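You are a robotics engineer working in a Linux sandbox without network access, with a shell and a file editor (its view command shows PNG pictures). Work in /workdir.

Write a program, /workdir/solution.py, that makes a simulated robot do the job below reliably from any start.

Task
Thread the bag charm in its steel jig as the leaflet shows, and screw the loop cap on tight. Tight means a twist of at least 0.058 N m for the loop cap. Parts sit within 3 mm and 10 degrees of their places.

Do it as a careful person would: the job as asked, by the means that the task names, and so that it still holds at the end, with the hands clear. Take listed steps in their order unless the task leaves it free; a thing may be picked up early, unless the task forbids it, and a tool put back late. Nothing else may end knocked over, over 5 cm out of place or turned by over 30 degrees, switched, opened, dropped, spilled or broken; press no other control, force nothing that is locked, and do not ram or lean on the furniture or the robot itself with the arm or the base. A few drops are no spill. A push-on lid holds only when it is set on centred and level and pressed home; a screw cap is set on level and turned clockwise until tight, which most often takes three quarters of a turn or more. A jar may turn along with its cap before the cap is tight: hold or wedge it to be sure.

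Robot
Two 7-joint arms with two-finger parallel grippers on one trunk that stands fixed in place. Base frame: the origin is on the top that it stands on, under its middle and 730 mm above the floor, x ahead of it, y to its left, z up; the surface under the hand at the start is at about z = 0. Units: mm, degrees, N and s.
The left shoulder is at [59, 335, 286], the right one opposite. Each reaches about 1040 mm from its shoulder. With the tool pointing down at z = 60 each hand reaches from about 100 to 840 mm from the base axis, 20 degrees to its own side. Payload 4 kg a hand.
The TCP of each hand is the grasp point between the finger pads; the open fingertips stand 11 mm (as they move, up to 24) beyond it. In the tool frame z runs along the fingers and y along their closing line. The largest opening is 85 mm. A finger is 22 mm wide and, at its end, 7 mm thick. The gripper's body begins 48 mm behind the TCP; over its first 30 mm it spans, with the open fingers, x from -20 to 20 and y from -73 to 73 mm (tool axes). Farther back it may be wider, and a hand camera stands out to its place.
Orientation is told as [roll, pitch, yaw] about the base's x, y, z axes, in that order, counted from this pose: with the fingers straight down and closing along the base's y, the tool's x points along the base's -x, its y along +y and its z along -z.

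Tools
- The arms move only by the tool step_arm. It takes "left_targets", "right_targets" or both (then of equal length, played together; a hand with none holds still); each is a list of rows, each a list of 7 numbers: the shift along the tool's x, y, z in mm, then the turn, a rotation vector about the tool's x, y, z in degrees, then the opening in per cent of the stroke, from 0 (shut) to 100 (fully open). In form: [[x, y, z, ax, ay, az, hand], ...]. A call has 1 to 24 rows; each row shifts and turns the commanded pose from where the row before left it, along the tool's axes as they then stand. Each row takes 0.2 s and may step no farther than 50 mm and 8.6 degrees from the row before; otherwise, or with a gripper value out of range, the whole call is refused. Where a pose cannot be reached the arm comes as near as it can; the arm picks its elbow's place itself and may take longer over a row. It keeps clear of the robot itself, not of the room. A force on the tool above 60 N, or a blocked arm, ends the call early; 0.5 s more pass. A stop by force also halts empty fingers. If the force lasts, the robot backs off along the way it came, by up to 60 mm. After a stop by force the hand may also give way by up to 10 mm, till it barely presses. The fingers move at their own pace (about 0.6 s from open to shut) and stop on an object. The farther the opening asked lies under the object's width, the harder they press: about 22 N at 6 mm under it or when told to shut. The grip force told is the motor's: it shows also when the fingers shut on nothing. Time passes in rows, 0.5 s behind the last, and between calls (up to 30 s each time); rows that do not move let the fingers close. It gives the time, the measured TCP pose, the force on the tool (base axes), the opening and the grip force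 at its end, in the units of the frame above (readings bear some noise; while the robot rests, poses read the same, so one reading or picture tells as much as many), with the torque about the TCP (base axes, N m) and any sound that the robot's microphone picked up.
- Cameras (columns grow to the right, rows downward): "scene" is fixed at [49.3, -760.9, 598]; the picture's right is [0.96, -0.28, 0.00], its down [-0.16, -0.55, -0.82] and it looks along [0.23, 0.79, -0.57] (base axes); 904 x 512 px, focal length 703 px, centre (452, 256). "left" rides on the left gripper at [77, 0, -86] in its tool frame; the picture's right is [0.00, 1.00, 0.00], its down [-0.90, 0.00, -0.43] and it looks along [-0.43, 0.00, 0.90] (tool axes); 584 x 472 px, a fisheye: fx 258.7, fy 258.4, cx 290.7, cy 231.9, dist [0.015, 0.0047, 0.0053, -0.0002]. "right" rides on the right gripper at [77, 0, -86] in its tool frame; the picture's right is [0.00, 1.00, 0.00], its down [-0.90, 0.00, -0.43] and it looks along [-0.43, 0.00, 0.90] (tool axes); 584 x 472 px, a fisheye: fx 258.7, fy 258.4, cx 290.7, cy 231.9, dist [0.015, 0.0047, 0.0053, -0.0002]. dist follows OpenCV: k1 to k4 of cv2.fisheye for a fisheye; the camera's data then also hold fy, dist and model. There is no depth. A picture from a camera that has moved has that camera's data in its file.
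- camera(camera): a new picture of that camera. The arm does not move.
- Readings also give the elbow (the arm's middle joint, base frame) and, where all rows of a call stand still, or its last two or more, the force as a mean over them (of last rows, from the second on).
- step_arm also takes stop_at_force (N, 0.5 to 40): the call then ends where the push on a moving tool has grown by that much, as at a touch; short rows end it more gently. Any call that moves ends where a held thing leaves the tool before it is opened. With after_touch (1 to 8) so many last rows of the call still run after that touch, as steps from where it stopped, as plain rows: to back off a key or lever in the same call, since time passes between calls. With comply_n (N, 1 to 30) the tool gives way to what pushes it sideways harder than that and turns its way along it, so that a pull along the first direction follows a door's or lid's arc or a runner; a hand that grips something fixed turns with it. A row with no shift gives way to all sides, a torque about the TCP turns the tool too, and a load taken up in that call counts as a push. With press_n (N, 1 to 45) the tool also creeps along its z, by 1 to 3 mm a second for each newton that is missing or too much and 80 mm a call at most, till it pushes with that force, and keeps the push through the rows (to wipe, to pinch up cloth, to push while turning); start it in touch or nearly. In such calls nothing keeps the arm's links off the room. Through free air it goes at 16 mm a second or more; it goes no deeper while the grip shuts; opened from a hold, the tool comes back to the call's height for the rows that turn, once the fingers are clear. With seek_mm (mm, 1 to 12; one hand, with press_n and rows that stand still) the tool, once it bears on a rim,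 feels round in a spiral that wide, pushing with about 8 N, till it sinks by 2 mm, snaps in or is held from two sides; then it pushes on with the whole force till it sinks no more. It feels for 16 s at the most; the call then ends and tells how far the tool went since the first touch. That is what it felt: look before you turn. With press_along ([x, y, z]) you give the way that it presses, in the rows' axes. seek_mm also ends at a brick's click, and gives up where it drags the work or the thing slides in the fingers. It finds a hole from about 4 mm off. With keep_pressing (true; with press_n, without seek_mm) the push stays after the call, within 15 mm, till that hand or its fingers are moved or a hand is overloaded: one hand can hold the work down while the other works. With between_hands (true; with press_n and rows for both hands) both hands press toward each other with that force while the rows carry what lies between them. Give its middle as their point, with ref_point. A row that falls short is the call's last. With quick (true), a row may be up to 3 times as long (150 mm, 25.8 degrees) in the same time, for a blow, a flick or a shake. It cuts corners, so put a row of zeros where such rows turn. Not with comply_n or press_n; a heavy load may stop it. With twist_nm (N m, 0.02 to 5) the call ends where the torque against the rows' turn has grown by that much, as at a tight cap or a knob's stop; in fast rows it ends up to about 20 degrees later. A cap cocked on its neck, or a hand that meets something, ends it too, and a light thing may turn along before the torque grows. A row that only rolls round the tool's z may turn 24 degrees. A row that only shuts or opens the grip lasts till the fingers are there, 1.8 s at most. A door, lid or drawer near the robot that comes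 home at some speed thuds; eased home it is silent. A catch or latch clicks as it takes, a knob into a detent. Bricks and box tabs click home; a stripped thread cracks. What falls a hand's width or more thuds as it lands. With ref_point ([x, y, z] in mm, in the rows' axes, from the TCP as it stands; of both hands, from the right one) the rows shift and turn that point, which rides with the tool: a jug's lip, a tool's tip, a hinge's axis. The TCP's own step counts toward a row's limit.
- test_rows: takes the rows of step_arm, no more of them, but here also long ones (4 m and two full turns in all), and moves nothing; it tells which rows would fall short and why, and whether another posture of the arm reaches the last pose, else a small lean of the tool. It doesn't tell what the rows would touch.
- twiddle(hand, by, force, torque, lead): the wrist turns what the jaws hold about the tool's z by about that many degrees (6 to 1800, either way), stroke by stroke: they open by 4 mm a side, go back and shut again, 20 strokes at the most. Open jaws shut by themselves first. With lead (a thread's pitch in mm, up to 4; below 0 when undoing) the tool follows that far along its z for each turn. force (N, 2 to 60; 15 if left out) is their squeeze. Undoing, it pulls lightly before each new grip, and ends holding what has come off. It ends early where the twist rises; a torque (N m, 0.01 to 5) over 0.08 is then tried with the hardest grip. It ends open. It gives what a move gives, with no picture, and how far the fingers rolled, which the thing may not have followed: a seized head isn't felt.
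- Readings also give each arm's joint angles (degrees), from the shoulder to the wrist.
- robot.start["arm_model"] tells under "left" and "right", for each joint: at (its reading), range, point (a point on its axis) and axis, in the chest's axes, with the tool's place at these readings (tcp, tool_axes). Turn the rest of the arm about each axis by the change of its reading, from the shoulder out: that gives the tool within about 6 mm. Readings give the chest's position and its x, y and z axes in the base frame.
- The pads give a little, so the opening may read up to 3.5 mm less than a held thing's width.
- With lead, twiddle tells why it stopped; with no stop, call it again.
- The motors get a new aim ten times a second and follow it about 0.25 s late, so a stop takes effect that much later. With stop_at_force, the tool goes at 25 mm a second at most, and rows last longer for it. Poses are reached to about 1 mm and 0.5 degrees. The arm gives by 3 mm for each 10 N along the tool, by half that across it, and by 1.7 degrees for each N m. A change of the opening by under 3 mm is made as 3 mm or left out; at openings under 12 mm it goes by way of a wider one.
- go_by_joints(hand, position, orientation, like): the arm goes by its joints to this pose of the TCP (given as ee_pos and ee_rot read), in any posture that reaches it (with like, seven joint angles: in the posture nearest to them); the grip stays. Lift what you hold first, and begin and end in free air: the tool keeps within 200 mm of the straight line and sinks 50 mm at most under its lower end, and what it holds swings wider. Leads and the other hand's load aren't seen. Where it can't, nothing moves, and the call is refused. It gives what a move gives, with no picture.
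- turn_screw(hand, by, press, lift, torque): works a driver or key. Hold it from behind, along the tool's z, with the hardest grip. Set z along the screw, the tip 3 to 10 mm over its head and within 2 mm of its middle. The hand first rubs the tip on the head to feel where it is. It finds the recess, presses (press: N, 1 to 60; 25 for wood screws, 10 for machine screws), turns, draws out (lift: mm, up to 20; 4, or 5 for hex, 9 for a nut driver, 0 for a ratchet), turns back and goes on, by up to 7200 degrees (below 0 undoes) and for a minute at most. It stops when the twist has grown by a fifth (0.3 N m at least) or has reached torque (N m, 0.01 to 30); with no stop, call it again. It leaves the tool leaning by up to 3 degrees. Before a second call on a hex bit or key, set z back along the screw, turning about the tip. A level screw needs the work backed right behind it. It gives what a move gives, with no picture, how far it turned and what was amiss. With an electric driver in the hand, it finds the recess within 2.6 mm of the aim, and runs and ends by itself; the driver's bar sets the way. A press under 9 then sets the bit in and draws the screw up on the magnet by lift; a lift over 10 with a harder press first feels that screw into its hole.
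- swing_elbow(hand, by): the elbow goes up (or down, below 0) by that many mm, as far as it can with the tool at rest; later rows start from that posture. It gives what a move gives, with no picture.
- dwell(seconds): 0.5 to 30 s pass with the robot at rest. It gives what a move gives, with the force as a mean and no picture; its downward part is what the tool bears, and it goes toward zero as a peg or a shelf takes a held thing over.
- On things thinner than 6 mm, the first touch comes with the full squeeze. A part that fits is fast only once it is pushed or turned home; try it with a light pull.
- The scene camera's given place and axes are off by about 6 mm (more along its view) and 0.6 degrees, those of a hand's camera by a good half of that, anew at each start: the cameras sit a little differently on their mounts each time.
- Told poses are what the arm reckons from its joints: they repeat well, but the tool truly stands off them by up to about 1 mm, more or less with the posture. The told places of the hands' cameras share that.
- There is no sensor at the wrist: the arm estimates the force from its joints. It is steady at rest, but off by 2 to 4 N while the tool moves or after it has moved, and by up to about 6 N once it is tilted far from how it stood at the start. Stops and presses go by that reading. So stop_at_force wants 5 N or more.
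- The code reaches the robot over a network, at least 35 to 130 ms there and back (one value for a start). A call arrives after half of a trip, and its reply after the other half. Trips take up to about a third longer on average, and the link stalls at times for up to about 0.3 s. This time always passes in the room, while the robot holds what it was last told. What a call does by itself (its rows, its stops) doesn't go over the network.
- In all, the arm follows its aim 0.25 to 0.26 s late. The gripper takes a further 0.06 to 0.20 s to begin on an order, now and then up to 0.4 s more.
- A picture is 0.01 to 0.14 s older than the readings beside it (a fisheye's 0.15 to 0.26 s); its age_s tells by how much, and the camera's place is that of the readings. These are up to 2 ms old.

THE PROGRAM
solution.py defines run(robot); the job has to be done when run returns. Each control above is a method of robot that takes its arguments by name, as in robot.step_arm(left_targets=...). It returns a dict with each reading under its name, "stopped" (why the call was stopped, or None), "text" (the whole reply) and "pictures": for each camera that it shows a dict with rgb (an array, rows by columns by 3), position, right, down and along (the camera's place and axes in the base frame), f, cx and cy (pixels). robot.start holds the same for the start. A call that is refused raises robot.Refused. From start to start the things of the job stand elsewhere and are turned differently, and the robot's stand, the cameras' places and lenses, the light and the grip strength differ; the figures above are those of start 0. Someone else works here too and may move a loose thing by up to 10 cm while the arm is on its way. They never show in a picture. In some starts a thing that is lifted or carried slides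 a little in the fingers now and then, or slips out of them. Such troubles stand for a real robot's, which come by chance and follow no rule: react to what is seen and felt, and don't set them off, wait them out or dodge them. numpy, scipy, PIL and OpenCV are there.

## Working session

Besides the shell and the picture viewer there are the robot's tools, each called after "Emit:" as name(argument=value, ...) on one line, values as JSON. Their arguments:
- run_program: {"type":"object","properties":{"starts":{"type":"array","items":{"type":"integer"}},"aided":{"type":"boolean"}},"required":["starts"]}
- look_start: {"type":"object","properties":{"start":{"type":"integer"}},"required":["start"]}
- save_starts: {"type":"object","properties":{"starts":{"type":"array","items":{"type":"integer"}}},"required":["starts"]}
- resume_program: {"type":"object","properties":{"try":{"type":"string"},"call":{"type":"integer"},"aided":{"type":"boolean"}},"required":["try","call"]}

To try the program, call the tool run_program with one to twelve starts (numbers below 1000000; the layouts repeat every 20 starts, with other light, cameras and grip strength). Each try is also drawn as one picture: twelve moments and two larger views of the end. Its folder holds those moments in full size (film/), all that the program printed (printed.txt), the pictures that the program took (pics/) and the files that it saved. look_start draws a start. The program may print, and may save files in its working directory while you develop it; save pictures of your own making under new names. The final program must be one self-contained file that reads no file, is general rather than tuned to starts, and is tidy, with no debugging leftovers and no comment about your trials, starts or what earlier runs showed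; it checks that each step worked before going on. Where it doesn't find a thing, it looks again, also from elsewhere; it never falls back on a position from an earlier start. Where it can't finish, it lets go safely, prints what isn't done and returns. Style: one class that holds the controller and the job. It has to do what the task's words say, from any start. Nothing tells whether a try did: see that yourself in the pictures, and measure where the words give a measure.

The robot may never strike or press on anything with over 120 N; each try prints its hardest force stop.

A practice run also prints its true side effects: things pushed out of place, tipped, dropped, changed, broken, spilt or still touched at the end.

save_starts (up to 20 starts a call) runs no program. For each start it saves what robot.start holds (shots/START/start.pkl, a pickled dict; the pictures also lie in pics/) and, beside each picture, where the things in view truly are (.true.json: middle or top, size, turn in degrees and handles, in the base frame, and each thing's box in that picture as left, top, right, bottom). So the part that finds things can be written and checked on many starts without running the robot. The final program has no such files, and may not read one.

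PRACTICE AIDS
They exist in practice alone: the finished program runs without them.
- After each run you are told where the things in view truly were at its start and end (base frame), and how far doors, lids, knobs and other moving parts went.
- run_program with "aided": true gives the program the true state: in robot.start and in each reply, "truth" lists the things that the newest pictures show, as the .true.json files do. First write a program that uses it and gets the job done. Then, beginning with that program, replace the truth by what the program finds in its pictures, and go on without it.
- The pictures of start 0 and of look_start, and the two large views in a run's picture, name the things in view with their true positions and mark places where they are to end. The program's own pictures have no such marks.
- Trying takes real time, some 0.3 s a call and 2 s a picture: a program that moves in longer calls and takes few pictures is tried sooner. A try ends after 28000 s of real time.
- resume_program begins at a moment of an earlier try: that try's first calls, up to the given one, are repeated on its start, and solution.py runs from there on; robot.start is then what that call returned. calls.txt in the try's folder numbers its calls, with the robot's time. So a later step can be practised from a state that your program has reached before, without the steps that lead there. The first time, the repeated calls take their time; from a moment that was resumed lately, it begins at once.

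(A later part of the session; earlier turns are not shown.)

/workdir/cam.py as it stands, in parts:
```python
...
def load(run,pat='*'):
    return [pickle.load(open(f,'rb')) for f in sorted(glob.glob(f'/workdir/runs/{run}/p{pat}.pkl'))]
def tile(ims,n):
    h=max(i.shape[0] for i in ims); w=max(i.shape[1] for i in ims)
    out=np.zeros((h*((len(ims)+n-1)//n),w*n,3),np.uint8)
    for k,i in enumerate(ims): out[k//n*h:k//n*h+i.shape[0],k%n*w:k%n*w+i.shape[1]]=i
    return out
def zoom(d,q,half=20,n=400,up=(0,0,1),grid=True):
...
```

```bash
cd /workdir && sed -n 415,528p runs/063_start191/calls.txt | awk '{printf "%s:%s:%s  ", $1,$2,$4} END{print ""}'; echo; sed -n 440,575p runs/063_start192/calls.txt | awk '{printf "%s:%s:%s  ", $1,$2,$4} END{print ""}'; ls runs/063_start192/pics | grep png | tail -50 | tr '\n' ' '; cat src/dev.py | head -80
```

```text
415:1001.4:twiddle  416:1008.3:go_by_joints  417:1023.6:twiddle  418:1026.4:go_by_joints  419:1027.5:dwell  420:1027.5:camera  421:1029.0:step_arm  422:1030.2:go_by_joints  423:1031.2:dwell  424:1031.3:camera  425:1032.5:go_by_joints  426:1033.9:go_by_joints  427:1035.0:dwell  428:1035.0:camera  429:1036.3:go_by_joints  430:1044.3:go_by_joints  431:1045.9:step_arm  432:1050.1:go_by_joints  433:1051.4:step_arm  434:1053.5:dwell  435:1057.0:step_arm  436:1059.0:dwell  437:1060.4:step_arm  438:1062.5:dwell  439:1063.7:step_arm  440:1065.7:dwell  441:1066.9:step_arm  442:1068.9:dwell  443:1069.9:step_arm  444:1072.0:dwell  445:1072.8:step_arm  446:1074.8:dwell  447:1075.6:step_arm  448:1078.6:go_by_joints  449:1079.6:dwell  450:1079.7:camera  451:1081.9:step_arm  452:1083.1:step_arm  453:1085.2:dwell  454:1088.2:step_arm  455:1090.2:dwell  456:1091.2:step_arm  457:1093.2:dwell  458:1094.2:step_arm  459:1096.3:dwell  460:1097.3:step_arm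  461:1099.3:dwell  462:1100.3:step_arm  463:1102.4:dwell  464:1104.2:step_arm  465:1105.6:step_arm  466:1106.7:step_arm  467:1108.1:step_arm  468:1112.4:go_by_joints  469:1113.3:step_arm  470:1124.7:go_by_joints  471:1127.2:step_arm  472:1138.4:twiddle  473:1139.4:go_by_joints  474:1140.4:dwell  475:1140.5:camera  476:1152.0:twiddle  477:1153.1:go_by_joints  478:1154.2:dwell  479:1154.3:camera  480:1155.8:step_arm  481:1156.9:go_by_joints  482:1158.0:dwell  483:1158.0:camera  484:1159.3:go_by_joints  485:1160.7:go_by_joints  486:1161.8:dwell  487:1161.8:camera  488:1163.1:go_by_joints  489:1171.1:go_by_joints  490:1172.0:step_arm  491:1176.9:go_by_joints  492:1178.3:step_arm  493:1180.4:dwell  494:1184.0:step_arm  495:1186.1:dwell  496:1187.6:step_arm  497:1189.7:dwell  498:1190.8:step_arm  499:1192.9:dwell  500:1193.9:step_arm  501:1196.0:dwell  502:1196.7:step_arm  503:1202.8:go_by_joints  504:1203.8:dwell  505:1203.9:camera  506:1206.1:step_arm  507:1207.3:step_arm  508:1209.4:dwell  509:1211.7:step_arm  510:1213.8:dwell  511:1214.5:step_arm  512:1215.7:step_arm  513:1217.1:step_arm  514:1218.1:step_arm  515:1222.2:go_by_joints  516:1227.1:go_by_joints  517:1228.1:step_arm  518:1231.1:go_by_joints  519:1232.2:go_by_joints  520:1233.3:dwell  521:1233.4:camera  522:1234.7:go_by_joints  523:1236.1:go_by_joints  524:1237.2:dwell  525:1237.3:camera  526:1238.5:go_by_joints  527:1241.8:go_by_joints  

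440:1057.4:dwell  441:1057.5:camera  442:1061.8:go_by_joints  443:1062.9:go_by_joints  444:1063.9:dwell  445:1064.0:camera  446:1068.2:go_by_joints  447:1069.3:go_by_joints  448:1070.3:dwell  449:1070.4:camera  450:1074.4:go_by_joints  451:1083.3:go_by_joints  452:1085.3:step_arm  453:1089.3:go_by_joints  454:1093.3:go_by_joints  455:1094.3:dwell  456:1094.4:camera  457:1095.5:step_arm  458:1097.6:step_arm  459:1098.8:step_arm  460:1100.2:step_arm  461:1102.2:go_by_joints  462:1105.9:go_by_joints  463:1112.6:go_by_joints  464:1114.0:step_arm  465:1115.1:dwell  466:1115.1:camera  467:1122.2:go_by_joints  468:1123.3:dwell  469:1123.3:camera  470:1130.6:go_by_joints  471:1135.7:go_by_joints  472:1136.8:dwell  473:1136.9:camera  474:1149.7:go_by_joints  475:1150.8:dwell  476:1150.8:camera  477:1156.5:go_by_joints  478:1160.1:go_by_joints  479:1161.2:dwell  480:1161.2:camera  481:1167.3:go_by_joints  482:1168.3:dwell  483:1168.4:camera  484:1180.0:go_by_joints  485:1182.2:go_by_joints  486:1183.3:dwell  487:1183.4:camera  488:1198.0:go_by_joints  489:1199.1:dwell  490:1199.1:camera  491:1207.8:go_by_joints  492:1211.5:go_by_joints  493:1212.5:dwell  494:1212.6:camera  495:1219.6:go_by_joints  496:1220.7:dwell  497:1220.7:camera  498:1228.0:go_by_joints  499:1232.9:go_by_joints  500:1234.0:dwell  501:1234.1:camera  502:1246.9:go_by_joints  503:1247.9:dwell  504:1248.0:camera  505:1253.7:go_by_joints  506:1257.3:go_by_joints  507:1258.4:dwell  508:1258.4:camera  509:1264.5:go_by_joints  510:1265.5:dwell  511:1265.6:camera  512:1276.2:go_by_joints  513:1279.4:go_by_joints  514:1280.5:dwell  515:1280.5:camera  516:1295.1:go_by_joints  517:1296.2:dwell  518:1296.2:camera  519:1304.7:go_by_joints  520:1308.3:go_by_joints  521:1309.4:dwell  522:1309.5:camera  523:1316.5:go_by_joints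  524:1317.6:dwell  525:1317.7:camera  526:1325.0:go_by_joints  527:1329.8:go_by_joints  528:1330.9:dwell  529:1331.0:camera  530:1343.8:go_by_joints  531:1344.9:dwell  532:1345.0:camera  533:1350.7:go_by_joints  534:1354.2:go_by_joints  535:1355.3:dwell  536:1355.4:camera  537:1361.4:go_by_joints  538:1362.5:dwell  539:1362.5:camera  540:1373.2:go_by_joints  541:1376.3:go_by_joints  542:1377.4:dwell  543:1377.5:camera  544:1392.0:go_by_joints  545:1393.1:dwell  546:1393.2:camera  547:1401.7:go_by_joints  548:1405.3:go_by_joints  549:1406.4:dwell  550:1406.5:camera  551:1413.5:go_by_joints  552:1414.5:dwell  553:1414.6:camera  554:1421.9:go_by_joints  555:1426.8:go_by_joints  556:1427.8:dwell  557:1427.9:camera  558:1440.7:go_by_joints  559:1441.7:dwell  560:1441.8:camera  561:1447.5:go_by_joints  562:1451.1:go_by_joints  563:1452.2:dwell  564:1452.2:camera  565:1458.3:go_by_joints  566:1459.3:dwell  567:1459.4:camera  568:1470.0:go_by_joints  569:1473.1:go_by_joints  570:1474.2:dwell  571:1474.2:camera  572:1488.8:go_by_joints  573:1489.9:dwell  574:1489.9:camera  575:1498.5:go_by_joints  
409_right.png 412_right.png 416_right.png 424_right.png 427_right.png 437_right.png 441_left.png 445_left.png 450_left.png 454_left.png 461_left.png 464_left.png 474_left.png 479_left.png 488_left.png 492_left.png 496_left.png 503_right.png 514_right.png 517_right.png 521_right.png 524_right.png 529_left.png 532_left.png 536_left.png 539_left.png 543_right.png 547_right.png 551_right.png 554_right.png 558_left.png 561_left.png 565_left.png 569_left.png 573_right.png 576_right.png 580_right.png 583_right.png 587_left.png 590_left.png 595_left.png 598_left.png 602_right.png 605_right.png 609_right.png 612_right.png 617_left.png 620_left.png 624_left.png 627_left.png 

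import contextlib, pickle, time, traceback


class Spy:
    def __init__(self, robot):
        self.r = robot; self.start = robot.start; self.Refused = robot.Refused; self.T = {}; self.n = 0; self.fresh = set()
        self.upd(robot.start); self.last = robot.start; self.cpu = time.process_time()

    def why(self, kw):
        j, h = self.job, kw['hand']; q0 = j.joints(h); g = j.gap(h)
        B = j.arm_balls(h, np.linspace(q0, kw['like'], 60), np.concatenate([j.hand_balls(g), j.finger_balls(g)])); c = j.clearance(h, B)
        return 'stand %.0f column %.0f %.0f other %.0f' % (c[:, :11].min(), *c[:, -3:].min(0)) + ' %s %s %s' % (h, q0.round(), np.round(kw['like']))

    def upd(self, r):
        self.fresh = {t['name'] for t in r.get('truth') or []}
        for t in r.get('truth') or []: self.T[t['name']] = t

    def __getattr__(self, k):
        def call(**kw):
            cpu = time.process_time() - self.cpu
            try: r = getattr(self.r, k)(**kw)
            except self.Refused as e: print('   REFUSED', self.n, self.why(kw)); raise
            self.n += 1; self.upd(r)
            if k == 'go_by_joints':
                key = kw['hand'] + '_joint angles'; dq = abs(np.subtract(r[key], self.last[key])).max(); dt = r['time_s'] - self.last['time_s'] - cpu
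                if dt > dq / 20 + 2.7: print('   SLOW', self.n, '%.0f deg %.1f s' % (dq, dt), 'cpu %.1f' % cpu, self.why(kw))
            if 'left_joint angles' in r: self.last = r; self.cpu = time.process_time()
            if k == 'camera': self.pic = r
            st = r.get('stopped')
            if st and 'as much as was asked' not in st: print('   STOP', self.n, k, st[:120])
            if r.get('heard'): print('   HEARD', self.n, r['heard'])
            if k == 'twiddle' and st: print('   twiddle', self.n, [l for l in r['text'].splitlines() if not l.startswith(('left', 'right', 'chest', 'time'))], r[kw['hand'] + '_joint angles'])
            return r
        return call


class Dev(CharmJob):
    KEEP = True

    def log(self, *a):
        print('%d %.0f' % (self.robot.n, self.state['time_s']), *a)

    def tr(self, name):
        t = self.robot.T.get(name)
        if not t: return None, ''
        c = np.array(t['centre']); y = np.radians(t['yaw'])
        if name == CAP and t['tilt'] < 45: c = c - 6 * Z
        return c, '%sT yaw %d tilt %d' % ('' if name in self.robot.fresh else 'old', t['yaw'], t['tilt'])

    def desc(self, name, f):
        c, s = self.tr(name)
        if name == CAP and c is not None and abs(f.axes[2, 2]) < 0.7: c = c - 6 * f.axes[:, 2]
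        return '%s m %.2f tilt %.0f yaw %.0f err %s %s' % (f.pos, getattr(f, 'mark', 0), np.degrees(np.arccos(np.clip(f.axes[2, 2], -1, 1))), heading(f.axes[:, 0]), None if c is None else f.pos - c, s)

    def snap(self, hand):
        v = super().snap(hand); v.n = self.robot.n
        if self.KEEP:
            r = self.robot.pic; d = dict(r['pictures'][hand]); d['truth'] = r.get('truth'); d['cam'] = hand
            d['tag'] = [f.name for f in traceback.extract_stack() if f.name not in ('snap', 'look', '<listcomp>', 'wrapped')][-1]
            d['last'] = {k: x for k, x in self.state.items() if k not in ('pictures', 'truth')}
            d['job'] = {k: (vars(x) if isinstance(x, Record) else x) for k, x in vars(self).items() if k in ('lens', 'board', 'jig', 'bar', 'leaflet', 'table_hue', 'done', 'equations', 'aim', 'opening')}
            d['rgb'] = cv2.imencode('.png', np.asarray(d['rgb']))[1]
            pickle.dump(d, open(f'p{v.n:04d}_{d["tag"]}.pkl', 'wb'))
        return v

    def survey(self):
        super().survey(); self.log('survey board', self.board.pos, 'jig', self.jig.pos, '%.2f' % self.jig.mark, [self.lens[h][6:8] for h in HANDS])

    def fit_part(self, name, views, near):
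        f = super().fit_part(name, views, near); self.log('  fit', name, [v.n for v in views], self.desc(name, f)); return f

    def shows(self, name, views, found):
        ok = super().shows(name, views, found)
        self.log('  shows', traceback.extract_stack()[-2].name, ok, self.desc(name, found) if len(views) == 1 or not ok else ''); return ok

    def fit_bar(self, views, foot):
        f = super().fit_bar(views, foot); c, s = self.tr(BAR)
        self.log('  bar tip', (f.axes[:, 2] * 127)[:2], 'm %.2f' % f.mark, 'jig', self.jig.pos[:2], '%.1f' % heading(self.jig.axes[:, 0]), '%.2f' % self.jig.mark, c, s); return f
```

```bash
cd /workdir && cat src/30_plan.py; cat endv.py
```

```text
    # ------------------------------------------------------------------ planning grasps

    def floor(self, pos):
        """The height of what a part at this place lies on."""
        on_board = (abs((pos - self.board.pos) @ self.board.axes)[..., :2] < BOARD[:2]).all(-1)
        on_plate = (abs((pos - self.jig.pos) @ self.jig.axes)[..., :2] < (30, 40)).all(-1)
        return np.where(on_plate, PLATE_TOP, np.where(on_board, BOARD[2], 0.0))

    def clutter(self, name=None, thing=None):
        """The places of all loose parts on the map, but for the given one."""
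        places = np.array([spot.pos for colour in HUES for spot in self.spots(colour) if spot.mark > 0.2] + [-1000 * Z])
        return places[cdist(places, thing.pos + self.spine(name) @ thing.axes.T).min(1) > 13] if thing else places

    def closing_lines(self, part, thing):
        """The lines along which the fingers can close on a part, each with the part's width there."""
        axis = thing.axes[:, 2]
        if part.shape == "cube":
            lines = [sign * thing.axes[:, i] for i in (0, 1) for sign in (1, -1) if abs(thing.axes[2, i]) < 0.75]
        elif abs(axis[2]) > 0.97:
            lines = (thing.axes @ turn(Z, np.arange(0, 360, 15.0)))[:, :, 0]
        else:
            lines = list(turn(axis, np.array([0, 180, 20, -20, 160, 200.0])) @ unit(np.cross(axis, Z)))
            if part.shape == "ball":
                lines += [line for line in turn(Z, np.arange(0, 360, 22.5)) @ lines[0] if 0.13 < abs(line @ axis) < 0.8]
        by_its_ends = part.shape not in ("cap", "bar") and abs(axis[2]) < 0.5
        return [(line, part.width) for line in lines] + [(axis, part.height), (-axis, part.height)] * int(by_its_ends)

    def grasps(self, name, thing):
        """The ways to take a part with the fingers clear of all else; seat is the part's place in the tool."""
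        part, found = PARTS[name], []
        for (line, width), along in product(self.closing_lines(part, thing), (0, -13, 25, 48) if name == BAR else (0,)):
            point, plumb = thing.pos + along * thing.axes[:, 2], unit(line * line[2] - Z)
            rise = min(point[2] - self.floor(point), 9.0) - 1.5
            for pitch in (0.0, 7.0, -7.0, 15.0, -15.0, 30.0, -30.0, 45.0, -45.0, 55.0, -55.0):
                axes = frame(plumb, np.cross(line, plumb)) @ turn(Y, pitch)
                sin, cos = np.sin(np.radians(abs(pitch))), np.cos(np.radians(pitch))
                for less, aside, spare in product((0.0, 1.5, 3.0), (0.0, 7.0, 17.0 if pitch else -7.0), (16.0, 6.0)):
                    inward = 6 * max(1 - abs(pitch) / 45, 0) + aside
                    depth = (rise - less - inward * sin) / (sin + cos)
                    across = (PAD_HALF - depth - inward) * -np.sign(axes[2, 0]) if pitch else aside
                    seat = np.array([across, 0.0, PAD_END - depth])
                    cost = abs(pitch) / 20 + less / 1.5 + abs(aside) / 7 + (16 - spare) / 8 + 6 * abs(line[2])
                    if depth < (2.5 if part.shape == "ball" else 1.0) or pitch and aside:
                        cost += SHAKY + 3 * (8 - depth)
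                    if cost < SHAKY or abs(pitch) > 20 and depth > (-2.5 if part.shape == "disc" else -7):
                        found.append(Record(pos=point - axes @ seat, axes=axes, seat=seat + (thing.pos - point) @ axes,
                                            cost=cost + abs(along) / 7, width=width, gap=width + spare))
        if not found:
            return []
        balls = {(width, gap): np.concatenate([self.finger_balls(gap + 1), self.finger_balls(width)])
                 for width, gap in {(grasp.width, grasp.gap) for grasp in found}}
        swept = np.concatenate([self.carried(balls[grasp.width, grasp.gap], grasp.pos, grasp.axes) for grasp in found])
        room = self.clearance(HANDS[0], swept)[:, :-1].min(1)
        loose = np.min([(np.linalg.norm(swept[..., :3] - place, axis=2) - swept[..., 3]).min(1)
                        for place in self.clutter(name, thing)], 0)
        for grasp, distance in zip(found, loose):
            grasp.cost += max(15 - distance, 0) ** 2 / 4
        return [grasp for grasp, free in zip(found, room) if free > 1.1]

    def seat_on_bar(self, name):
        """Where the next part's middle belongs."""
        return self.jig.pos + Z * (SLOT_FLOOR + self.filled() * (name != BAR) + PARTS[name].height / 2)

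    def best_delivery(self, hand, name, held):
        """The cost and tool axes of the best way down the bar for a part with this pose in the tool."""
        part = PARTS[name]
        yaws = np.arange(0, 360, {"cube": 90.0, "bar": 180.0}.get(part.shape, 10.0))
        goals = self.jig.axes @ turn(Z, yaws)
        cost = {CAP: (((yaws - LOOP_YAW + 90) % 180 - 90) / 10) ** 2, BAR: yaws / 45}.get(name, 0 * yaws)
        if part.reversible:
            goals, cost = np.concatenate([goals, goals @ DOWN]), np.tile(cost, 2)
        axes = goals @ held.axes.T
        cost = np.minimum(cost, 1.5 * DETOUR) + (np.degrees(np.arccos(np.clip(-axes[:, 2, 2], -1, 1))) / 35) ** 2
        cost += 4 * np.maximum(0.7 - axes[:, 2] @ unit(LENS - held.pos), 0)
        axes, cost = axes[axes[:, 2, 2] < -0.3], cost[axes[:, 2, 2] < -0.3]
        if not len(axes) or abs(held.axes[1, 2]) > 0.08:
            return np.inf, None
        above, aside = self.jig.pos + (SLOT_FLOOR + BAR_LENGTH + 35) * Z, 45 * axes[:, :, 1]
        behind = above - 30 * axes[:, :, 2] * (1, 1, 0) * (1 - axes[:, 2, 2:] ** 2)
        low, high, *sights = (self.rate_poses(hand, place - axes @ held.pos, axes, part.width + 16, with_bar=False)
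                              for place in (self.seat_on_bar(name), above, behind + aside, behind - aside))
        cost += (low + high + np.min(sights, 0) + np.isinf(sights).any(0) * 3) / 3
        return cost.min(), axes[cost.argmin()]

    def grasps_in_reach(self, name, thing, hands=HANDS, whim=0):
        """The grasps that an arm can make, the best first; whim varies their order."""
        grasps, plans = self.grasps(name, thing), []
        pos, axes = np.array([grasp.pos for grasp in grasps]), np.array([grasp.axes for grasp in grasps])
        for hand in hands if grasps else ():
            reach = np.max([self.rate_poses(hand, place, axes, PARTS[name].width + 16, fingers=False)
                            for place in (pos, pos - 35 * axes[:, :, 2], pos + 25 * Z)], axis=0)
            plans += [Record(**{**vars(grasp), "cost": grasp.cost + cost + whim * self.random.random()}, hand=hand)
                      for grasp, cost in zip(grasps, reach)]
        return sorted(plans + [Record(cost=np.inf)], key=attrgetter("cost"))

    def plan_pick(self, name, thing, hands, whim):
        """The grasp that is best for taking a part and then threading it, or laying it down for a better grasp, or
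        else for dragging it into the open."""
        plans, best, known = self.grasps_in_reach(name, thing, hands, whim), Record(cost=np.inf), {}
        for onward, least in ((self.best_delivery, 0), (partial(self.best_set_down, near=thing.pos), DETOUR)):
            for plan in plans:
                if plan.cost + least >= min(best.cost, SHAKY):
                    break
                held = Record(pos=plan.seat, axes=plan.axes.T @ thing.axes)
                key = (least, plan.hand, *np.round(held.axes[:, 2] * (6 if least else 12)))
                if key not in known:
                    known[key] = onward(plan.hand, name, held)[0]
                if plan.cost + known[key] < best.cost:
                    best = Record(**{**vars(plan), "cost": plan.cost + known[key]})
        for plan in plans:
            if SHAKY < plan.cost < best.cost:
                plan.way = self.free_drag(plan, self.floor(thing.pos))
                length = np.linalg.norm(plan.way)
                plan.cost += max(25 - length, 0) / 2 if length > 7 else np.inf
                best = min(best, plan, key=attrgetter("cost"))
        return best

    def free_drag(self, grasp, floor):
        """How far a part can be drawn toward the wrist before it, the fingers or the hand would meet something."""
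        ways = np.outer(np.arange(0, -41, -2.5), grasp.axes[:, 2] * (1, 1, 0))
        balls = np.vstack([self.finger_balls(grasp.width), self.finger_balls(grasp.gap), (*grasp.seat, 10)])
        swept = self.carried(balls, grasp.pos + ways, grasp.axes)
        room = self.room_beside(swept[..., :3], floor).reshape(len(ways), -1) - balls[:, 3]
        clear = (room > np.minimum(room[0] - 0.1, 1)).all(1)
        for back in (0, 35 * grasp.axes[:, 2]):
            clear &= np.isfinite(self.rate_poses(grasp.hand, grasp.pos + ways - back, [grasp.axes] * len(ways),
                                                 grasp.gap, fingers=False))
        return ways[np.argmin([*clear[1:], False])]

    def free_places(self, near):
        """Places with much room round them, on the table or on the board, the nearest first."""
        places = self.map.grid[::18, ::18].reshape(-1, 3)
        local = abs((places - self.board.pos) @ self.board.axes)[:, :2]
        free = (abs((local - BOARD[:2]).max(1)) > 32) & (local < (200, 290)).all(1)
        free &= self.distances(places + 50 * Z, self.obstacles(True)).min(1) > 49
        free &= cdist(places, self.clutter()).min(1) > 50
        return sorted(places[free], key=lambda place: np.linalg.norm(place - near))

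    def best_set_down(self, hand, name, held, near):
        """The cost of laying a held part on a free place, upright or else handy for the next grasp, and some tool
        poses for it, the best first."""
        part, places, options = PARTS[name], self.free_places(near), []
        tips, yaws = self.finger_balls(part.width), np.arange(0, 90 if part.shape == "cube" else 360, 30.0)
        for way_up, yawed in product(np.unique(self.ways_up(part), axis=0), turn(Z, yaws)):
            goal = yawed @ way_up
            axes, top = goal @ held.axes.T, goal[:, 2] * (-1 if part.reversible and goal[2, 2] < -0.5 else 1)
            # A bar is only stood up with its tag turned as in the holder.
            if axes[2, 2] < -0.42 and (name != BAR or top[2] < 0.5 or abs(goal[0, 0]) > 0.9):
                rest = (part.height if abs(top[2]) > 0.5 else max(part.width, 12)) / 2 + 0.5
                drop = max((tips[:, 3] - (tips[:, :3] - held.pos) @ axes[2]).max() + 1 - rest, 0)
                steps = 2 if abs(top[2]) < 0.5 else 1 if top[2] > 0 and name != BAR else 4
                cost = steps * DETOUR + 3 * (1 + axes[2, 2]) + drop / 5
                side = top if abs(top[2]) < 0.5 else goal[:, 0]
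                again = frame(-Z - side * (top[2] < 0.5), side)
                options += [(place + (rest + drop) * Z, axes, again, cost + rank / 15)
                            for rank, place in enumerate(places[:24] + places[24::3])]
        if not options:
            return np.inf, []
        middles, axes, again, cost = map(np.array, zip(*options))
        pos, clutter = middles - axes @ held.pos, self.clutter()
        cost += np.max([self.rate_poses(hand, place, axes, part.width + 16, fingers=False)
                        for place in (pos, pos - 35 * axes[:, :, 2], pos + 25 * Z)], axis=0)
        regrasps = [self.rate_poses(hand, middles - 20 * again[:, :, 2], again @ turn(Z, roll), 30, fingers=False)
                    for roll in (0.0, 180.0)]
        cost += np.minimum(np.minimum(*regrasps), DETOUR) + self.random.random(len(cost)) / 2
        for point in self.spine(name):
            places = middles + axes @ held.axes @ point
            crowded = cdist(places, clutter).min(1) < 28
            crowded |= self.distances(places + 20 * Z, self.obstacles(True)).min(1) < 24
            cost += DETOUR * (crowded | (self.floor(places) != self.floor(middles)))
        return cost.min(), [(pos[i], axes[i]) for i in np.argsort(cost)[:30:3] if np.isfinite(cost[i])]

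    def room_beside(self, points, floor):
        """How far points are from all that stands higher than a floor."""
        stands = [high[2] > floor for *_, high in self.obstacles(True)] + [True, True, False]
        balls = np.insert(np.reshape(points, (-1, 1, 3)), 3, 0, axis=2)
        return self.clearance(HANDS[0], balls)[:, stands].min(1)

    def plan_nudge(self, name, thing, whim):
        """The stroke of shut fingertips that best pushes a part out of a tight spot."""
        floor, middle = self.floor(thing.pos), self.bulk(name, thing) * (1, 1, 0)
        top, tips = 2 * thing.pos[2] - floor, self.finger_balls(3)
        leans, cants, rolls, heights, asides = np.transpose(list(product(
            (0, 20, -12, -25, -45), (0, 25, -25, 38, -38, 50, -50), (0, 180), (floor + 2, top - 3.7, top - 2.7),
            (0, 7, -7))))
        cants *= self.random.uniform(0.88, 1.12, len(cants))
        tilts = turn(X, -leans) @ turn(Y, cants) @ turn(Z, rolls) @ DOWN
        ends = heights + abs(tilts[:, 2, :2]) @ (PAD_HALF, 8.5)
        offsets = np.outer(asides, X) + np.outer(ends, Z) - PAD_END * tilts[:, :, 2]
        # The stroke starts with all of the fingers that is lower than the part's top still behind the part.
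        _, ahead, up, radii = self.carried(tips, offsets, tilts).T
        sections = radii ** 2 - np.maximum(up - top - 1, 0) ** 2
        offsets[:, 1] -= 14 + (ahead + np.sqrt(abs(sections))).max(0, initial=10, where=sections >= 0)
        bites = top - ends - asides * np.sin(np.radians(cants))
        awkward = (leans / 20) ** 2 + (cants / 20) ** 2 + abs(asides) / 3 + np.maximum(8 - bites, 0) ** 2 / 3
        clutter, strokes = self.clutter(name, thing), [Record(cost=np.inf)]
        for yawed in turn(Z, np.arange(0, 360, 15.0)):
            way, axes, starts = yawed[:, 1], yawed @ tilts, middle + offsets @ yawed.T
            path = middle + np.outer(np.linspace(0, 28, 8), way) + (floor + 4) * Z
            *room, overhead = self.room_beside([*path, path[-1] + 80 * Z], floor)
            if min(room) < min(room[0] - 0.5, 12):
                continue
            cost = awkward + max(26 - cdist(np.vstack([path, path - 22 * way]), clutter).min(), 0)
            cost += 6 * (self.floor(path[-1] + 12 * way) != floor) - min(room[-1], 30) / 3 - min(overhead, 110) / 10
            cost += max(np.linalg.norm(path[-1] - self.board.pos) - 220, 0) / 6 + (1 + 4 * whim) * self.random.random()
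            pushed = Record(pos=thing.pos + 28 * way + (self.floor(path[-1]) - floor) * Z, axes=thing.axes)
            cost += min(self.grasps_in_reach(name, pushed)[0].cost, 30) / 2
            swept = self.carried(tips, starts, axes)[..., :3]
            free = np.min([self.room_beside(swept + along * way, floor).reshape(len(axes), -1)
                           for along in np.linspace(0, 38, 6)], axis=(0, 2))
            cost += 3 * np.maximum(2.5 - free, 0)
            for hand in HANDS:
                good = np.flatnonzero((free > 0.8) & (bites > -1))
                reach = np.max([self.rate_poses(hand, starts[good] + by, axes[good], 3, fingers=False)
                                for back in (0, 40 * axes[good, :, 2]) for by in (-back, 38 * way - back)], axis=0)
                strokes += [Record(hand=hand, pos=starts[i], axes=axes[i], way=38 * way, cost=total)
                            for i, total in zip(good, cost[good] + reach)]
        return min(strokes, key=attrgetter("cost"))
import sys,glob,json,numpy as np,cv2
from cam import *
J={0:(336,-9),1:(236,-9),2:(286,91),3:(336,-9),4:(336,-9),5:(286,41),6:(236,41),7:(186,41),8:(186,41),9:(186,-59),10:(336,41),11:(286,41),12:(236,91),13:(286,-59),14:(186,41),15:(236,-59),16:(236,-9),17:(286,41),18:(236,-59),19:(286,41)}
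ims=[]
for r in sorted(glob.glob(f'runs/{sys.argv[1]}*'),key=lambda d:int(d.split('start')[1])):
    s=int(r.split('start')[1]); q=np.array([*J[s%20],150.]); pick=None
    for f in sorted(glob.glob(r+'/pics/*.json'),key=lambda f:int(f.split('/')[-1].split('_')[0])):
        d=json.load(open(f)); v=np.array(d['position'])-q
        if d.get('model')=='fisheye' and abs(np.linalg.norm(v)-200)<8 and np.hypot(*v[:2])>85 and -v@d['along']>175: pick=f,d
    if not pick: print('none',s); continue
    f,d=pick; d['rgb']=cv2.imread(f[:-4]+'png')[...,::-1]
    im=zoom(d,q-(0,0,42),half=45,n=500,grid=False)[:,150:350].copy(); im=(255*(im/255)**.8).astype(np.uint8)
    cv2.putText(im,str(s),(2,14),0,0.5,(0,255,255)); ims.append(im)
cv2.imwrite('v.png',tile(ims,6))
```

```bash
cd /workdir && python3 endv.py 063; for s in 182 183 184 185 189 191 193 195 208 214 227; do echo -n "$s: "; awk '{if($4=="twiddle") printf "%.1f ", $2-p; p=$2} END{print ""}' runs/063_start$s/calls.txt; done; cat src/hold.py | head -60; sed -n 80,200p src/dev.py
```

```text
182: 8.5 8.3 8.4 8.7 8.4 8.4 8.3 8.1 8.1 8.1 14.7 
183: 8.4 8.4 8.4 8.4 8.7 8.5 8.1 8.1 8.1 8.4 14.9 
184: 8.1 8.4 8.3 8.4 8.4 8.4 8.4 8.0 8.0 8.4 14.6 
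185: 8.4 8.4 8.4 8.5 8.4 8.1 8.4 8.4 8.4 8.1 15.3 
189: 8.2 8.5 8.5 8.6 8.4 8.5 8.5 8.4 8.2 8.4 15.0 
191: 8.7 8.1 8.5 8.4 8.6 8.4 8.1 8.4 8.4 8.1 15.3 11.2 11.5 
193: 8.4 8.4 8.4 8.3 8.3 8.4 8.3 8.4 8.4 8.4 14.2 
195: 8.4 8.4 8.4 8.1 8.1 8.4 8.4 8.9 8.2 8.4 14.3 
208: 8.1 8.1 8.4 8.4 8.4 8.8 8.3 8.4 8.4 8.5 15.1 
214: 8.5 8.4 8.4 8.5 8.5 8.4 8.5 8.4 8.4 8.6 15.9 
227: 8.4 8.5 8.4 8.5 8.4 8.1 8.4 8.1 8.5 8.1 15.4 
def hold(j,robot,o):
    j.pic('scene','s'); j.setup(); j.bar=Record(pos=j.jig.pos+SLOT_FLOOR*Z,axes=np.eye(3)); j.threaded=list(PARTS)
    best=[]
    spot=j.jig.pos+(12,30*SIDE[o],PLATE_TOP)
    for az in range(40,120,10):
        for tilt in (40,50,60):
            for roll in (90,270):
                A=turn(Z,az*SIDE[o])@turn(Y,float(tilt))@turn(Z,float(roll))@DOWN
                p=spot+10*Z-24*A[:,2]
                best.append((j.rate_poses(o,[p+10*Z],[A],0,fingers=False)[0],az,tilt,roll,p,A))
    c,az,tilt,roll,p,A=min(best,key=lambda b:b[0]); print('hold',c,az,tilt,roll)
    j.set_grip(o,3); j.travel(o,p+10*Z,A)
    j.shift(o,-20*Z,step=2,stop_at_force=8); j.rep(o,'touch')
    j.play(o,[np.zeros(6)]*5,press_n=15,press_along=(-Z@A).tolist(),keep_pressing=True); j.rep(o,'press')
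def show(j,h):
    j.upd(j.state); T=j.T; j.rep(h,'tw'); print('    cap',T['loop cap']['yaw'],T['loop cap']['foot_top_z'],'bar',T['charm bar']['yaw'],'jig',T['beading jig']['yaw'],'cube',T['brass cube']['yaw'],j.state[h+'_grasp_force']); print('   ',[l for l in j.state['text'].splitlines() if not l.startswith(('left','right','chest','time'))])
        self.log('  bar tip', (f.axes[:, 2] * 127)[:2], 'm %.2f' % f.mark, 'jig', self.jig.pos[:2], '%.1f' % heading(self.jig.axes[:, 0]), '%.2f' % self.jig.mark, c, s); return f

    def plan_pick(self, *a):
        t = time.time(); g = super().plan_pick(*a)
        self.log('  plan %.1f' % g.cost, *((g.hand, 'seat', g.seat, 'z', g.axes[:, 2], 'gap', g.gap) if np.isfinite(g.cost) else ()), '%.1fs' % (time.time() - t)); return g

    def fit_held(self, name, views, held):
        if self.KEEP: pickle.dump((name, [v.n for v in views], vars(held)), open(f'h{views[0].n:04d}.pkl', 'wb'))
        real, held = held, Record(**vars(held))
        try: return super().fit_held(name, views, real)
        finally:
            c, s = self.tr(name); p, A = self.pose(views[0].hand); p0, A0 = views[0].tool; f = self.lastfit
            self.log('  held', held.pos, '->', (f.pos - p0) @ A0, 'turn', Rotation.from_matrix(A0.T @ f.axes @ held.axes.T).as_rotvec(degrees=True), 'm %.2f' % f.mark, 'true', None if c is None else (c - p) @ A, s)

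    def nudge(self, name, thing, stroke):
        super().nudge(name, thing, stroke); self.log('  NUDGE', thing.pos, self.tr(name))

    def insert(self, hand, name, held):
        self.pecks = []
        try: return super().insert(hand, name, held)
        finally: self.log('  pecks', *self.pecks)

    peck_at = None

    def peck(self, hand, name, held, place, *a, **k):
        self.peck_at = self.mate * (1, 1, 0) + place * Z - self.aim[hand][1] @ held.pos
        try: return super().peck(hand, name, held, place, *a, **k)
        finally: self.peck_at = None

    def find_mate(self, *a):
        self.mate = super().find_mate(*a); return self.mate

    def keep_hold(self, hand):
        if self.peck_at is not None: self.pecks.append(self.pose(hand)[0] - self.peck_at)
        super().keep_hold(hand)

    def set_down(self, hand, name, *a):
        super().set_down(hand, name, *a); self.log('  SETDOWN', self.tr(name), self.aim[hand][1][:, 2])

    def see_cap(self, views):
        r = super().see_cap(views); self.log('  cap yaw %.0f lean %s' % r, self.tr(CAP), 'jig', self.jig.pos, self.tr('beading jig')); return r

    def refit(self, name, views, *a, **k):
        f = self.lastfit = super().refit(name, views, *a, **k)
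        if traceback.extract_stack()[-2].name == 'pick': self.log('  hover', self.desc(name, f))
        return f

    def feel(self, hand):
        r = super().feel(hand); self.log('  feel', hand, r[:3], r[5], self.gap(hand), self.pose(hand)[0]); return r

    def thread(self, name):
        self.log('==', name); super().thread(name)

    def tighten_cap(self, hand):
        self.log('== tighten', self.tr(CAP)); super().tighten_cap(hand); self.log('tight', self.tr(CAP))


def run(robot):
    np.set_printoptions(precision=1, suppress=True, linewidth=250)
    with open('log.txt', 'w', buffering=1) as f, contextlib.redirect_stdout(f):
        j = Dev(Spy(robot)); j.robot.job = j; t = time.process_time()
        try: j.work()
        except Exception: traceback.print_exc(file=f)
        j.log('END cpu %.0f' % (time.process_time() - t))
```

View /workdir/v.png

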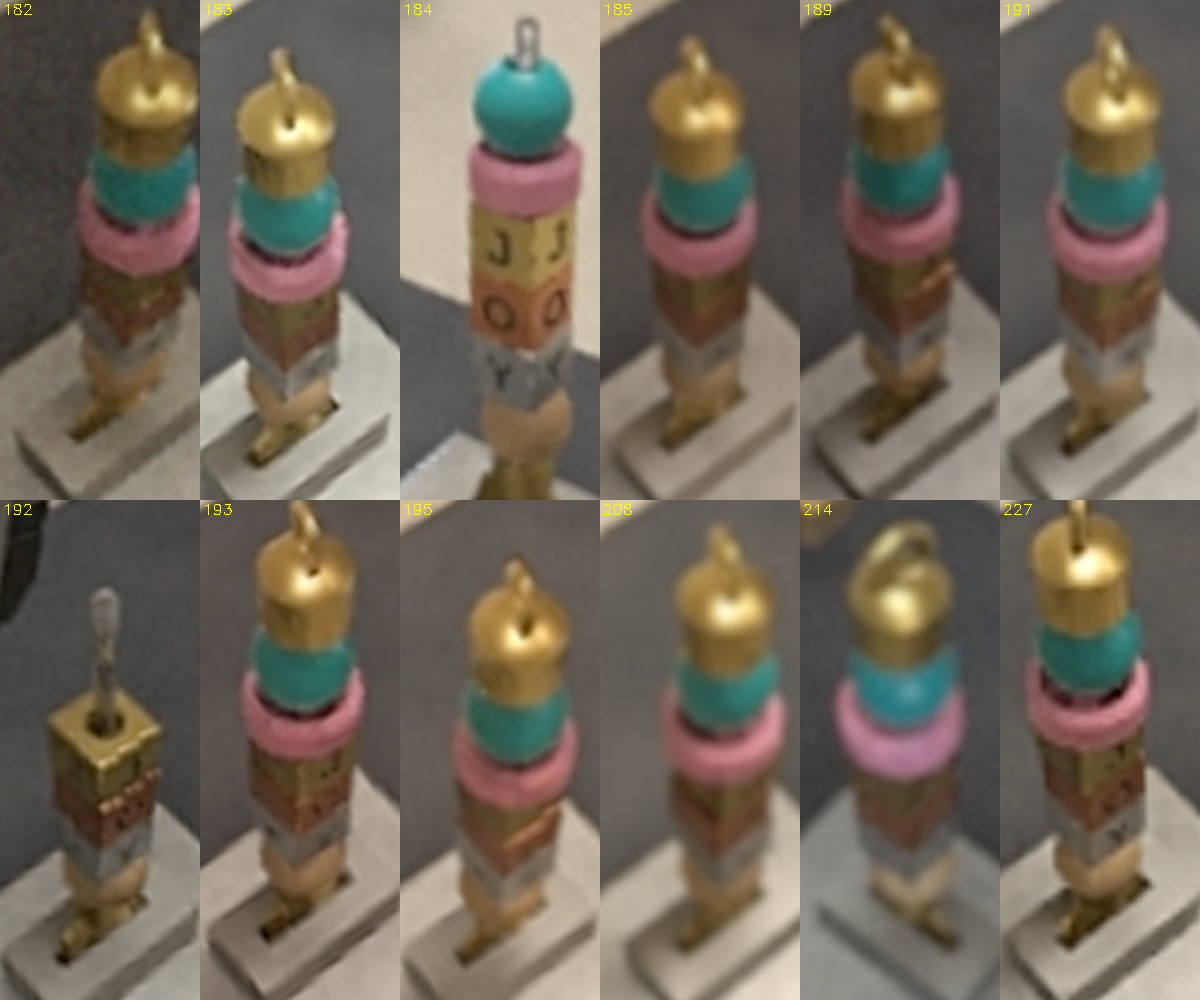

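```bash
cd /workdir && cat src/strip.py; grep -l -i "crack" runs/*/log.txt runs/*/printed.txt 2>/dev/null | head; for f in $(grep -l "class Strip\|def strip" runs/*/solution.py 2>/dev/null); do echo $f; done; ls runs | tr '\n' ' ' | cut -c1-200
```

```text
class Stress(Dev):
    did = ()
    def pick(self, name, thing, grasp):
        held = super().pick(name, thing, grasp)
        if not held: self.log('  DRAG', thing.pos, grasp.way, self.tr(name), self.tr('black work board'))
        if held and name not in self.did and name in ('brass cube', 'pink bead', 'teal bead', CAP):
            self.did += (name,); hand = grasp.hand
            g = np.random.default_rng(int(abs(self.board.pos[0] * 1000)) + len(self.did))
            for _ in range(30):
                p = np.array([g.uniform(62, 88), g.uniform(-35, 35), 32])
                A = Rotation.random(3000, random_state=g).as_matrix(); A = A[A[:, 2, 2] < -0.5]
                cost = self.rate_poses(hand, p - A @ held.pos, A, self.gap(hand) + 14)
                try:
                    pos, axes = self.easiest(hand, p - A @ held.pos - 35 * A[:, :, 2], A, cost)
                    self.travel(hand, pos, axes); break
                except OutOfReach: pass
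            else: return held
            self.shift(hand, 35 * axes[:, 2], step=6); self.let_go(hand)
            self.log('  SETDOWN PLACED', p, self.tr(name))
            raise Failed('placed')
        return held
    def square_cubes(self, hand):
        names = ('aluminium cube', 'copper cube', 'brass cube', BAR, 'beading jig')
        self.log('  SQUARE before', *map(self.tr, names))
        super().square_cubes(hand); self.log('  SQUARE after', *map(self.tr, names))
    def tighten_cap(self, hand): raise Lost('enough')
Dev = Stress
003_start0 004_start0 005_start0 006_start0 007_start1 007_start10 007_start13 007_start15 007_start16 007_start2 007_start3 007_start4 007_start6 007_start9 008_start1 009_start1 010_start1 011_start
```

```bash
cd /workdir && ls runs | sed 's/_.*//' | uniq -c | awk '{printf "%s:%s ", $2,$1}'; echo; for f in $(grep -l "== tighten" runs/*/log.txt | tail -4); do echo $f; sed -n '/== tighten/,/ tight (/p' $f | cut -c1-230; done; grep -l "does not get tight" runs/*/log.txt runs/*/printed.txt
```

```text
003:1 004:1 005:1 006:1 007:10 008:1 009:1 010:1 011:1 012:1 013:1 014:2 015:1 016:1 017:1 018:10 019:10 020:2 021:4 022:10 023:1 024:6 025:1 026:10 027:1 028:1 029:1 030:1 031:12 032:1 033:1 034:12 035:1 036:12 037:1 038:3 039:8 040:4 041:4 042:8 043:1 044:4 045:4 046:4 047:12 048:4 049:2 050:1 051:12 052:4 053:3 054:12 056:1 057:8 058:4 059:12 061:1 062:1 063:12 
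runs/036_start60/log.txt
364 808 == tighten (array([335.,  -9., 150.]), 'T yaw -31 tilt 0')
   STOP 389 twiddle the twist at the wrist rose to the torque asked for
   twiddle 389 ['fingers rolled: 98.0', 'strokes: 3', 'stopped: the twist at the wrist rose to the torque asked for'] [51.8, 24.1, 4.1, 103.5, -2.6, 52.2, 0.1]
392 996   cap yaw 135 lean [0.1 0.4 0. ] (array([336.,  -9., 147.]), 'T yaw -46 tilt 0') jig [335.6  -9.    0. ] (array([336.,  -9.,  23.]), 'T yaw -90 tilt 0')
401 1006   cap yaw 137 lean [ 0.  -0.1  0. ] (array([336.,  -9., 147.]), 'T yaw -46 tilt 0') jig [335.6  -9.    0. ] (array([336.,  -9.,  23.]), 'T yaw -90 tilt 0')
406 1019   feel left [-0.6 -2.4  1.1] -0.05 2.4 [356.6  35.2  54. ]
408 1025   feel left [-1.5 -1.9  3.6] 0.09 2.1 [357.   35.8  42.2]
410 1028   feel left [-1.   1.5  8.6] 0.03 2.1 [357.7  37.3  40.8]
412 1032   feel left [-0.1 -0.6 11.6] -0.01 2.7 [357.6  37.3  39.8]
414 1035   feel left [-0.8 -1.2 13.8] 0.02 3.3 [357.7  37.4  39.7]
416 1038   feel left [-0.8 -0.8 16. ] -0.01 3.6 [357.7  37.4  39.6]
418 1041   feel left [-0.8 -1.  16. ] -0.01 3.6 [357.7  37.4  39.6]
425 1054   feel right [0.1 1.5 0.9] 0.18 3.9 [335.3  -9.3 178.8]
427 1059   feel right [2.7 0.9 1.7] 0.25 4.8 [335.4  -8.7 179. ]
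431 1063 tight (array([336., -10., 147.]), 'T yaw -86 tilt 0')
runs/036_start62/log.txt
328 694 == tighten (array([281.,  91., 150.]), 'T yaw 151 tilt 2')
   STOP 352 twiddle the twist at the wrist rose to the torque asked for
   twiddle 352 ['fingers rolled: 72.0', 'strokes: 3', 'stopped: the twist at the wrist rose to the torque asked for'] [32.7, 15.1, -16.6, 119.1, 6.0, 46.6, -43.2]
355 874   cap yaw -26 lean [-0.6  1.   0. ] (array([286.,  91., 147.]), 'T yaw 141 tilt 0') jig [286.8  91.1   0. ] (array([286.,  91.,  23.]), 'T yaw -90 tilt 0')
364 883   cap yaw 138 lean [-1.   0.3  0. ] (array([286.,  91., 147.]), 'T yaw 141 tilt 0') jig [286.8  91.1   0. ] (array([286.,  91.,  23.]), 'T yaw -90 tilt 0')
369 900   feel right [ 1.6 -1.8  1. ] -0.17 3.6 [315.8  52.3  53.3]
371 905   feel right [ 0.7 -2.5  3.5] -0.38 3.2 [316.   51.8  42.2]
373 909   feel right [ 2.8 -3.6  6.3] -0.31 3.6 [317.3  50.7  40.6]
375 912   feel right [ 2.4 -5.8 10. ] -0.38 4.0 [317.9  50.4  39.3]
377 915   feel right [ 2.4 -4.  13.9] -0.4 4.4 [317.9  50.3  39.2]
379 918   feel right [ 1.7 -2.7 13.7] -0.41 4.8 [317.9  50.3  39.1]
386 928   feel left [-1.1  0.1  0.3] 0.13 4.0 [287.   92.8 179.7]
388 933   feel left [-0.7 -1.  -0.5] 0.2 4.4 [286.6  92.8 179.7]
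392 937 tight (array([286.,  92., 147.]), 'T yaw 92 tilt 0')
runs/036_start63/log.txt
410 951 == tighten (array([341.,  -9., 150.]), 'T yaw -31 tilt 2')
   STOP 435 twiddle the twist at the wrist rose to the torque asked for
   twiddle 435 ['fingers rolled: 73.0', 'strokes: 3', 'stopped: the twist at the wrist rose to the torque asked for'] [62.4, 24.7, 18.9, 103.8, -10.1, 53.1, -49.2]
438 1140   cap yaw 130 lean [0. 1. 0.] (array([336.,  -9., 147.]), 'T yaw -45 tilt 0') jig [336.3 -10.    0. ] (array([336.,  -9.,  23.]), 'T yaw -90 tilt 0')
447 1148   cap yaw -45 lean [-0.2  0.9  0. ] (array([336.,  -9., 147.]), 'T yaw -45 tilt 0') jig [336.3 -10.    0. ] (array([336.,  -9.,  23.]), 'T yaw -90 tilt 0')
452 1161   feel left [-0.2 -1.6  2.6] 0.19 1.9 [357.4  34.1  53.7]
454 1167   feel left [-0.3 -2.8  3.8] -0.01 1.9 [357.5  34.8  42.3]
456 1171   feel left [-0.1  0.8  7.9] -0.02 1.9 [358.5  36.   40.3]
458 1174   feel left [-0.1 -0.3 14.5] -0.08 2.9 [358.7  36.1  40.1]
460 1177   feel left [-0.3 -0.1 16.8] -0.06 2.9 [358.7  36.   40. ]
462 1180   feel left [ 0.7 -1.7 16.4] -0.05 2.9 [358.7  36.   40. ]
469 1192   feel right [ 0.  -0.2  0.8] 0.09 3.8 [335.4  -9.6 179.5]
471 1197   feel right [ 1.  -1.1  0.2] 0.27 4.5 [335.7  -9.4 179.4]
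475 1201 tight (array([336., -10., 147.]), 'T yaw -87 tilt 0')
runs/036_start66/log.txt
386 910 == tighten (array([236.,  41., 150.]), 'T yaw -22 tilt 0')
   STOP 411 twiddle the twist at the wrist rose to the torque asked for
   twiddle 411 ['fingers rolled: 72.0', 'strokes: 3', 'stopped: the twist at the wrist rose to the torque asked for'] [43.3, 16.4, -18.8, 117.5, 7.2, 47.2, -52.9]
414 1104   cap yaw -31 lean [0.5 0.9 0. ] (array([236.,  41., 147.]), 'T yaw -24 tilt 0') jig [236.   40.1   0. ] (array([236.,  41.,  23.]), 'T yaw -90 tilt 0')
423 1113   cap yaw -26 lean [0.3 0.7 0. ] (array([236.,  41., 147.]), 'T yaw -24 tilt 0') jig [236.   40.1   0. ] (array([236.,  41.,  23.]), 'T yaw -90 tilt 0')
428 1131   feel right [0.2 1.1 3.2] 0.38 2.0 [265.    1.3  53.3]
430 1137   feel right [0.1 3.  4.6] 0.4 1.7 [265.8   0.9  41.9]
432 1141   feel right [ 2.1 -1.7 10.1] 0.49 2.0 [267.2   0.1  40.5]
434 1144   feel right [ 1.2 -0.7 15.3] 0.49 2.8 [267.4   0.2  40.3]
436 1147   feel right [ 2.2  0.2 17.4] 0.48 2.8 [267.3   0.2  40.2]
438 1150   feel right [ 0.6  0.5 17.5] 0.47 3.1 [267.4   0.3  40.2]
445 1161   feel left [0.2 0.  3. ] 0.13 3.9 [235.4  41.2 179.3]
447 1167   feel left [0.3 0.2 1.6] 0.25 6.4 [235.5  41.6 179.1]
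451 1171 tight (array([236.,  42., 147.]), 'T yaw -77 tilt 0')
runs/063_start191/printed.txt
```

```bash
cd /workdir && for d in runs/004_start0 runs/005_start0 runs/006_start0 runs/008_start1 runs/009_start1 runs/010_start1; do echo "== $d"; wc -l $d/printed.txt; tail -12 $d/printed.txt | cut -c1-220; done
```

```text
== runs/004_start0
== runs/005_start0
== runs/006_start0
== runs/008_start1
== runs/009_start1
== runs/010_start1
29 runs/010_start1/printed.txt
  File "solution.py", line 242, in hop
    self.hop(hand, pos, axes, joints, splits - 1)
    ~~~~~~~~^^^^^^^^^^^^^^^^^^^^^^^^^^^^^^^^^^^^^
  File "solution.py", line 242, in hop
    self.hop(hand, pos, axes, joints, splits - 1)
    ~~~~~~~~^^^^^^^^^^^^^^^^^^^^^^^^^^^^^^^^^^^^^
  File "solution.py", line 242, in hop
    self.hop(hand, pos, axes, joints, splits - 1)
    ~~~~~~~~^^^^^^^^^^^^^^^^^^^^^^^^^^^^^^^^^^^^^
  File "solution.py", line 238, in hop
    raise Failed(f"the {hand} arm cannot get there ({refusal})") from None
<run_path>.Failed: the right arm cannot get there (it found no way there; nothing moved)wc: runs/004_start0/printed.txt: No such file or directory
tail: cannot open 'runs/004_start0/printed.txt' for reading: No such file or directory
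wc: runs/005_start0/printed.txt: No such file or directory
tail: cannot open 'runs/005_start0/printed.txt' for reading: No such file or directory
wc: runs/006_start0/printed.txt: No such file or directory
tail: cannot open 'runs/006_start0/printed.txt' for reading: No such file or directory
wc: runs/008_start1/printed.txt: No such file or directory
tail: cannot open 'runs/008_start1/printed.txt' for reading: No such file or directory
wc: runs/009_start1/printed.txt: No such file or directory
tail: cannot open 'runs/009_start1/printed.txt' for reading: No such file or directory
```

```bash
cd /workdir && cat > t191.py <<'E'
import sys,glob,json,numpy as np,cv2
from cam import *
r='runs/063_start191'
fs=sorted(glob.glob(r+'/pics/*.json'),key=lambda f:int(f.split('/')[-1].split('_')[0]))[-12:]
ims=[]
for f in fs:
    d=json.load(open(f)); d['rgb']=cv2.imread(f[:-4]+'png')[...,::-1]
    im=zoom(d,np.array([286,41,110.]),half=55,n=400,grid=False).copy(); im=(255*(im/255)**.8).astype(np.uint8)
    cv2.putText(im,f.split('/')[-1],(2,14),0,0.5,(0,255,255)); ims.append(im)
cv2.imwrite('v.png',tile(ims,4))
E
python3 t191.py
```

```text
(no output)
```

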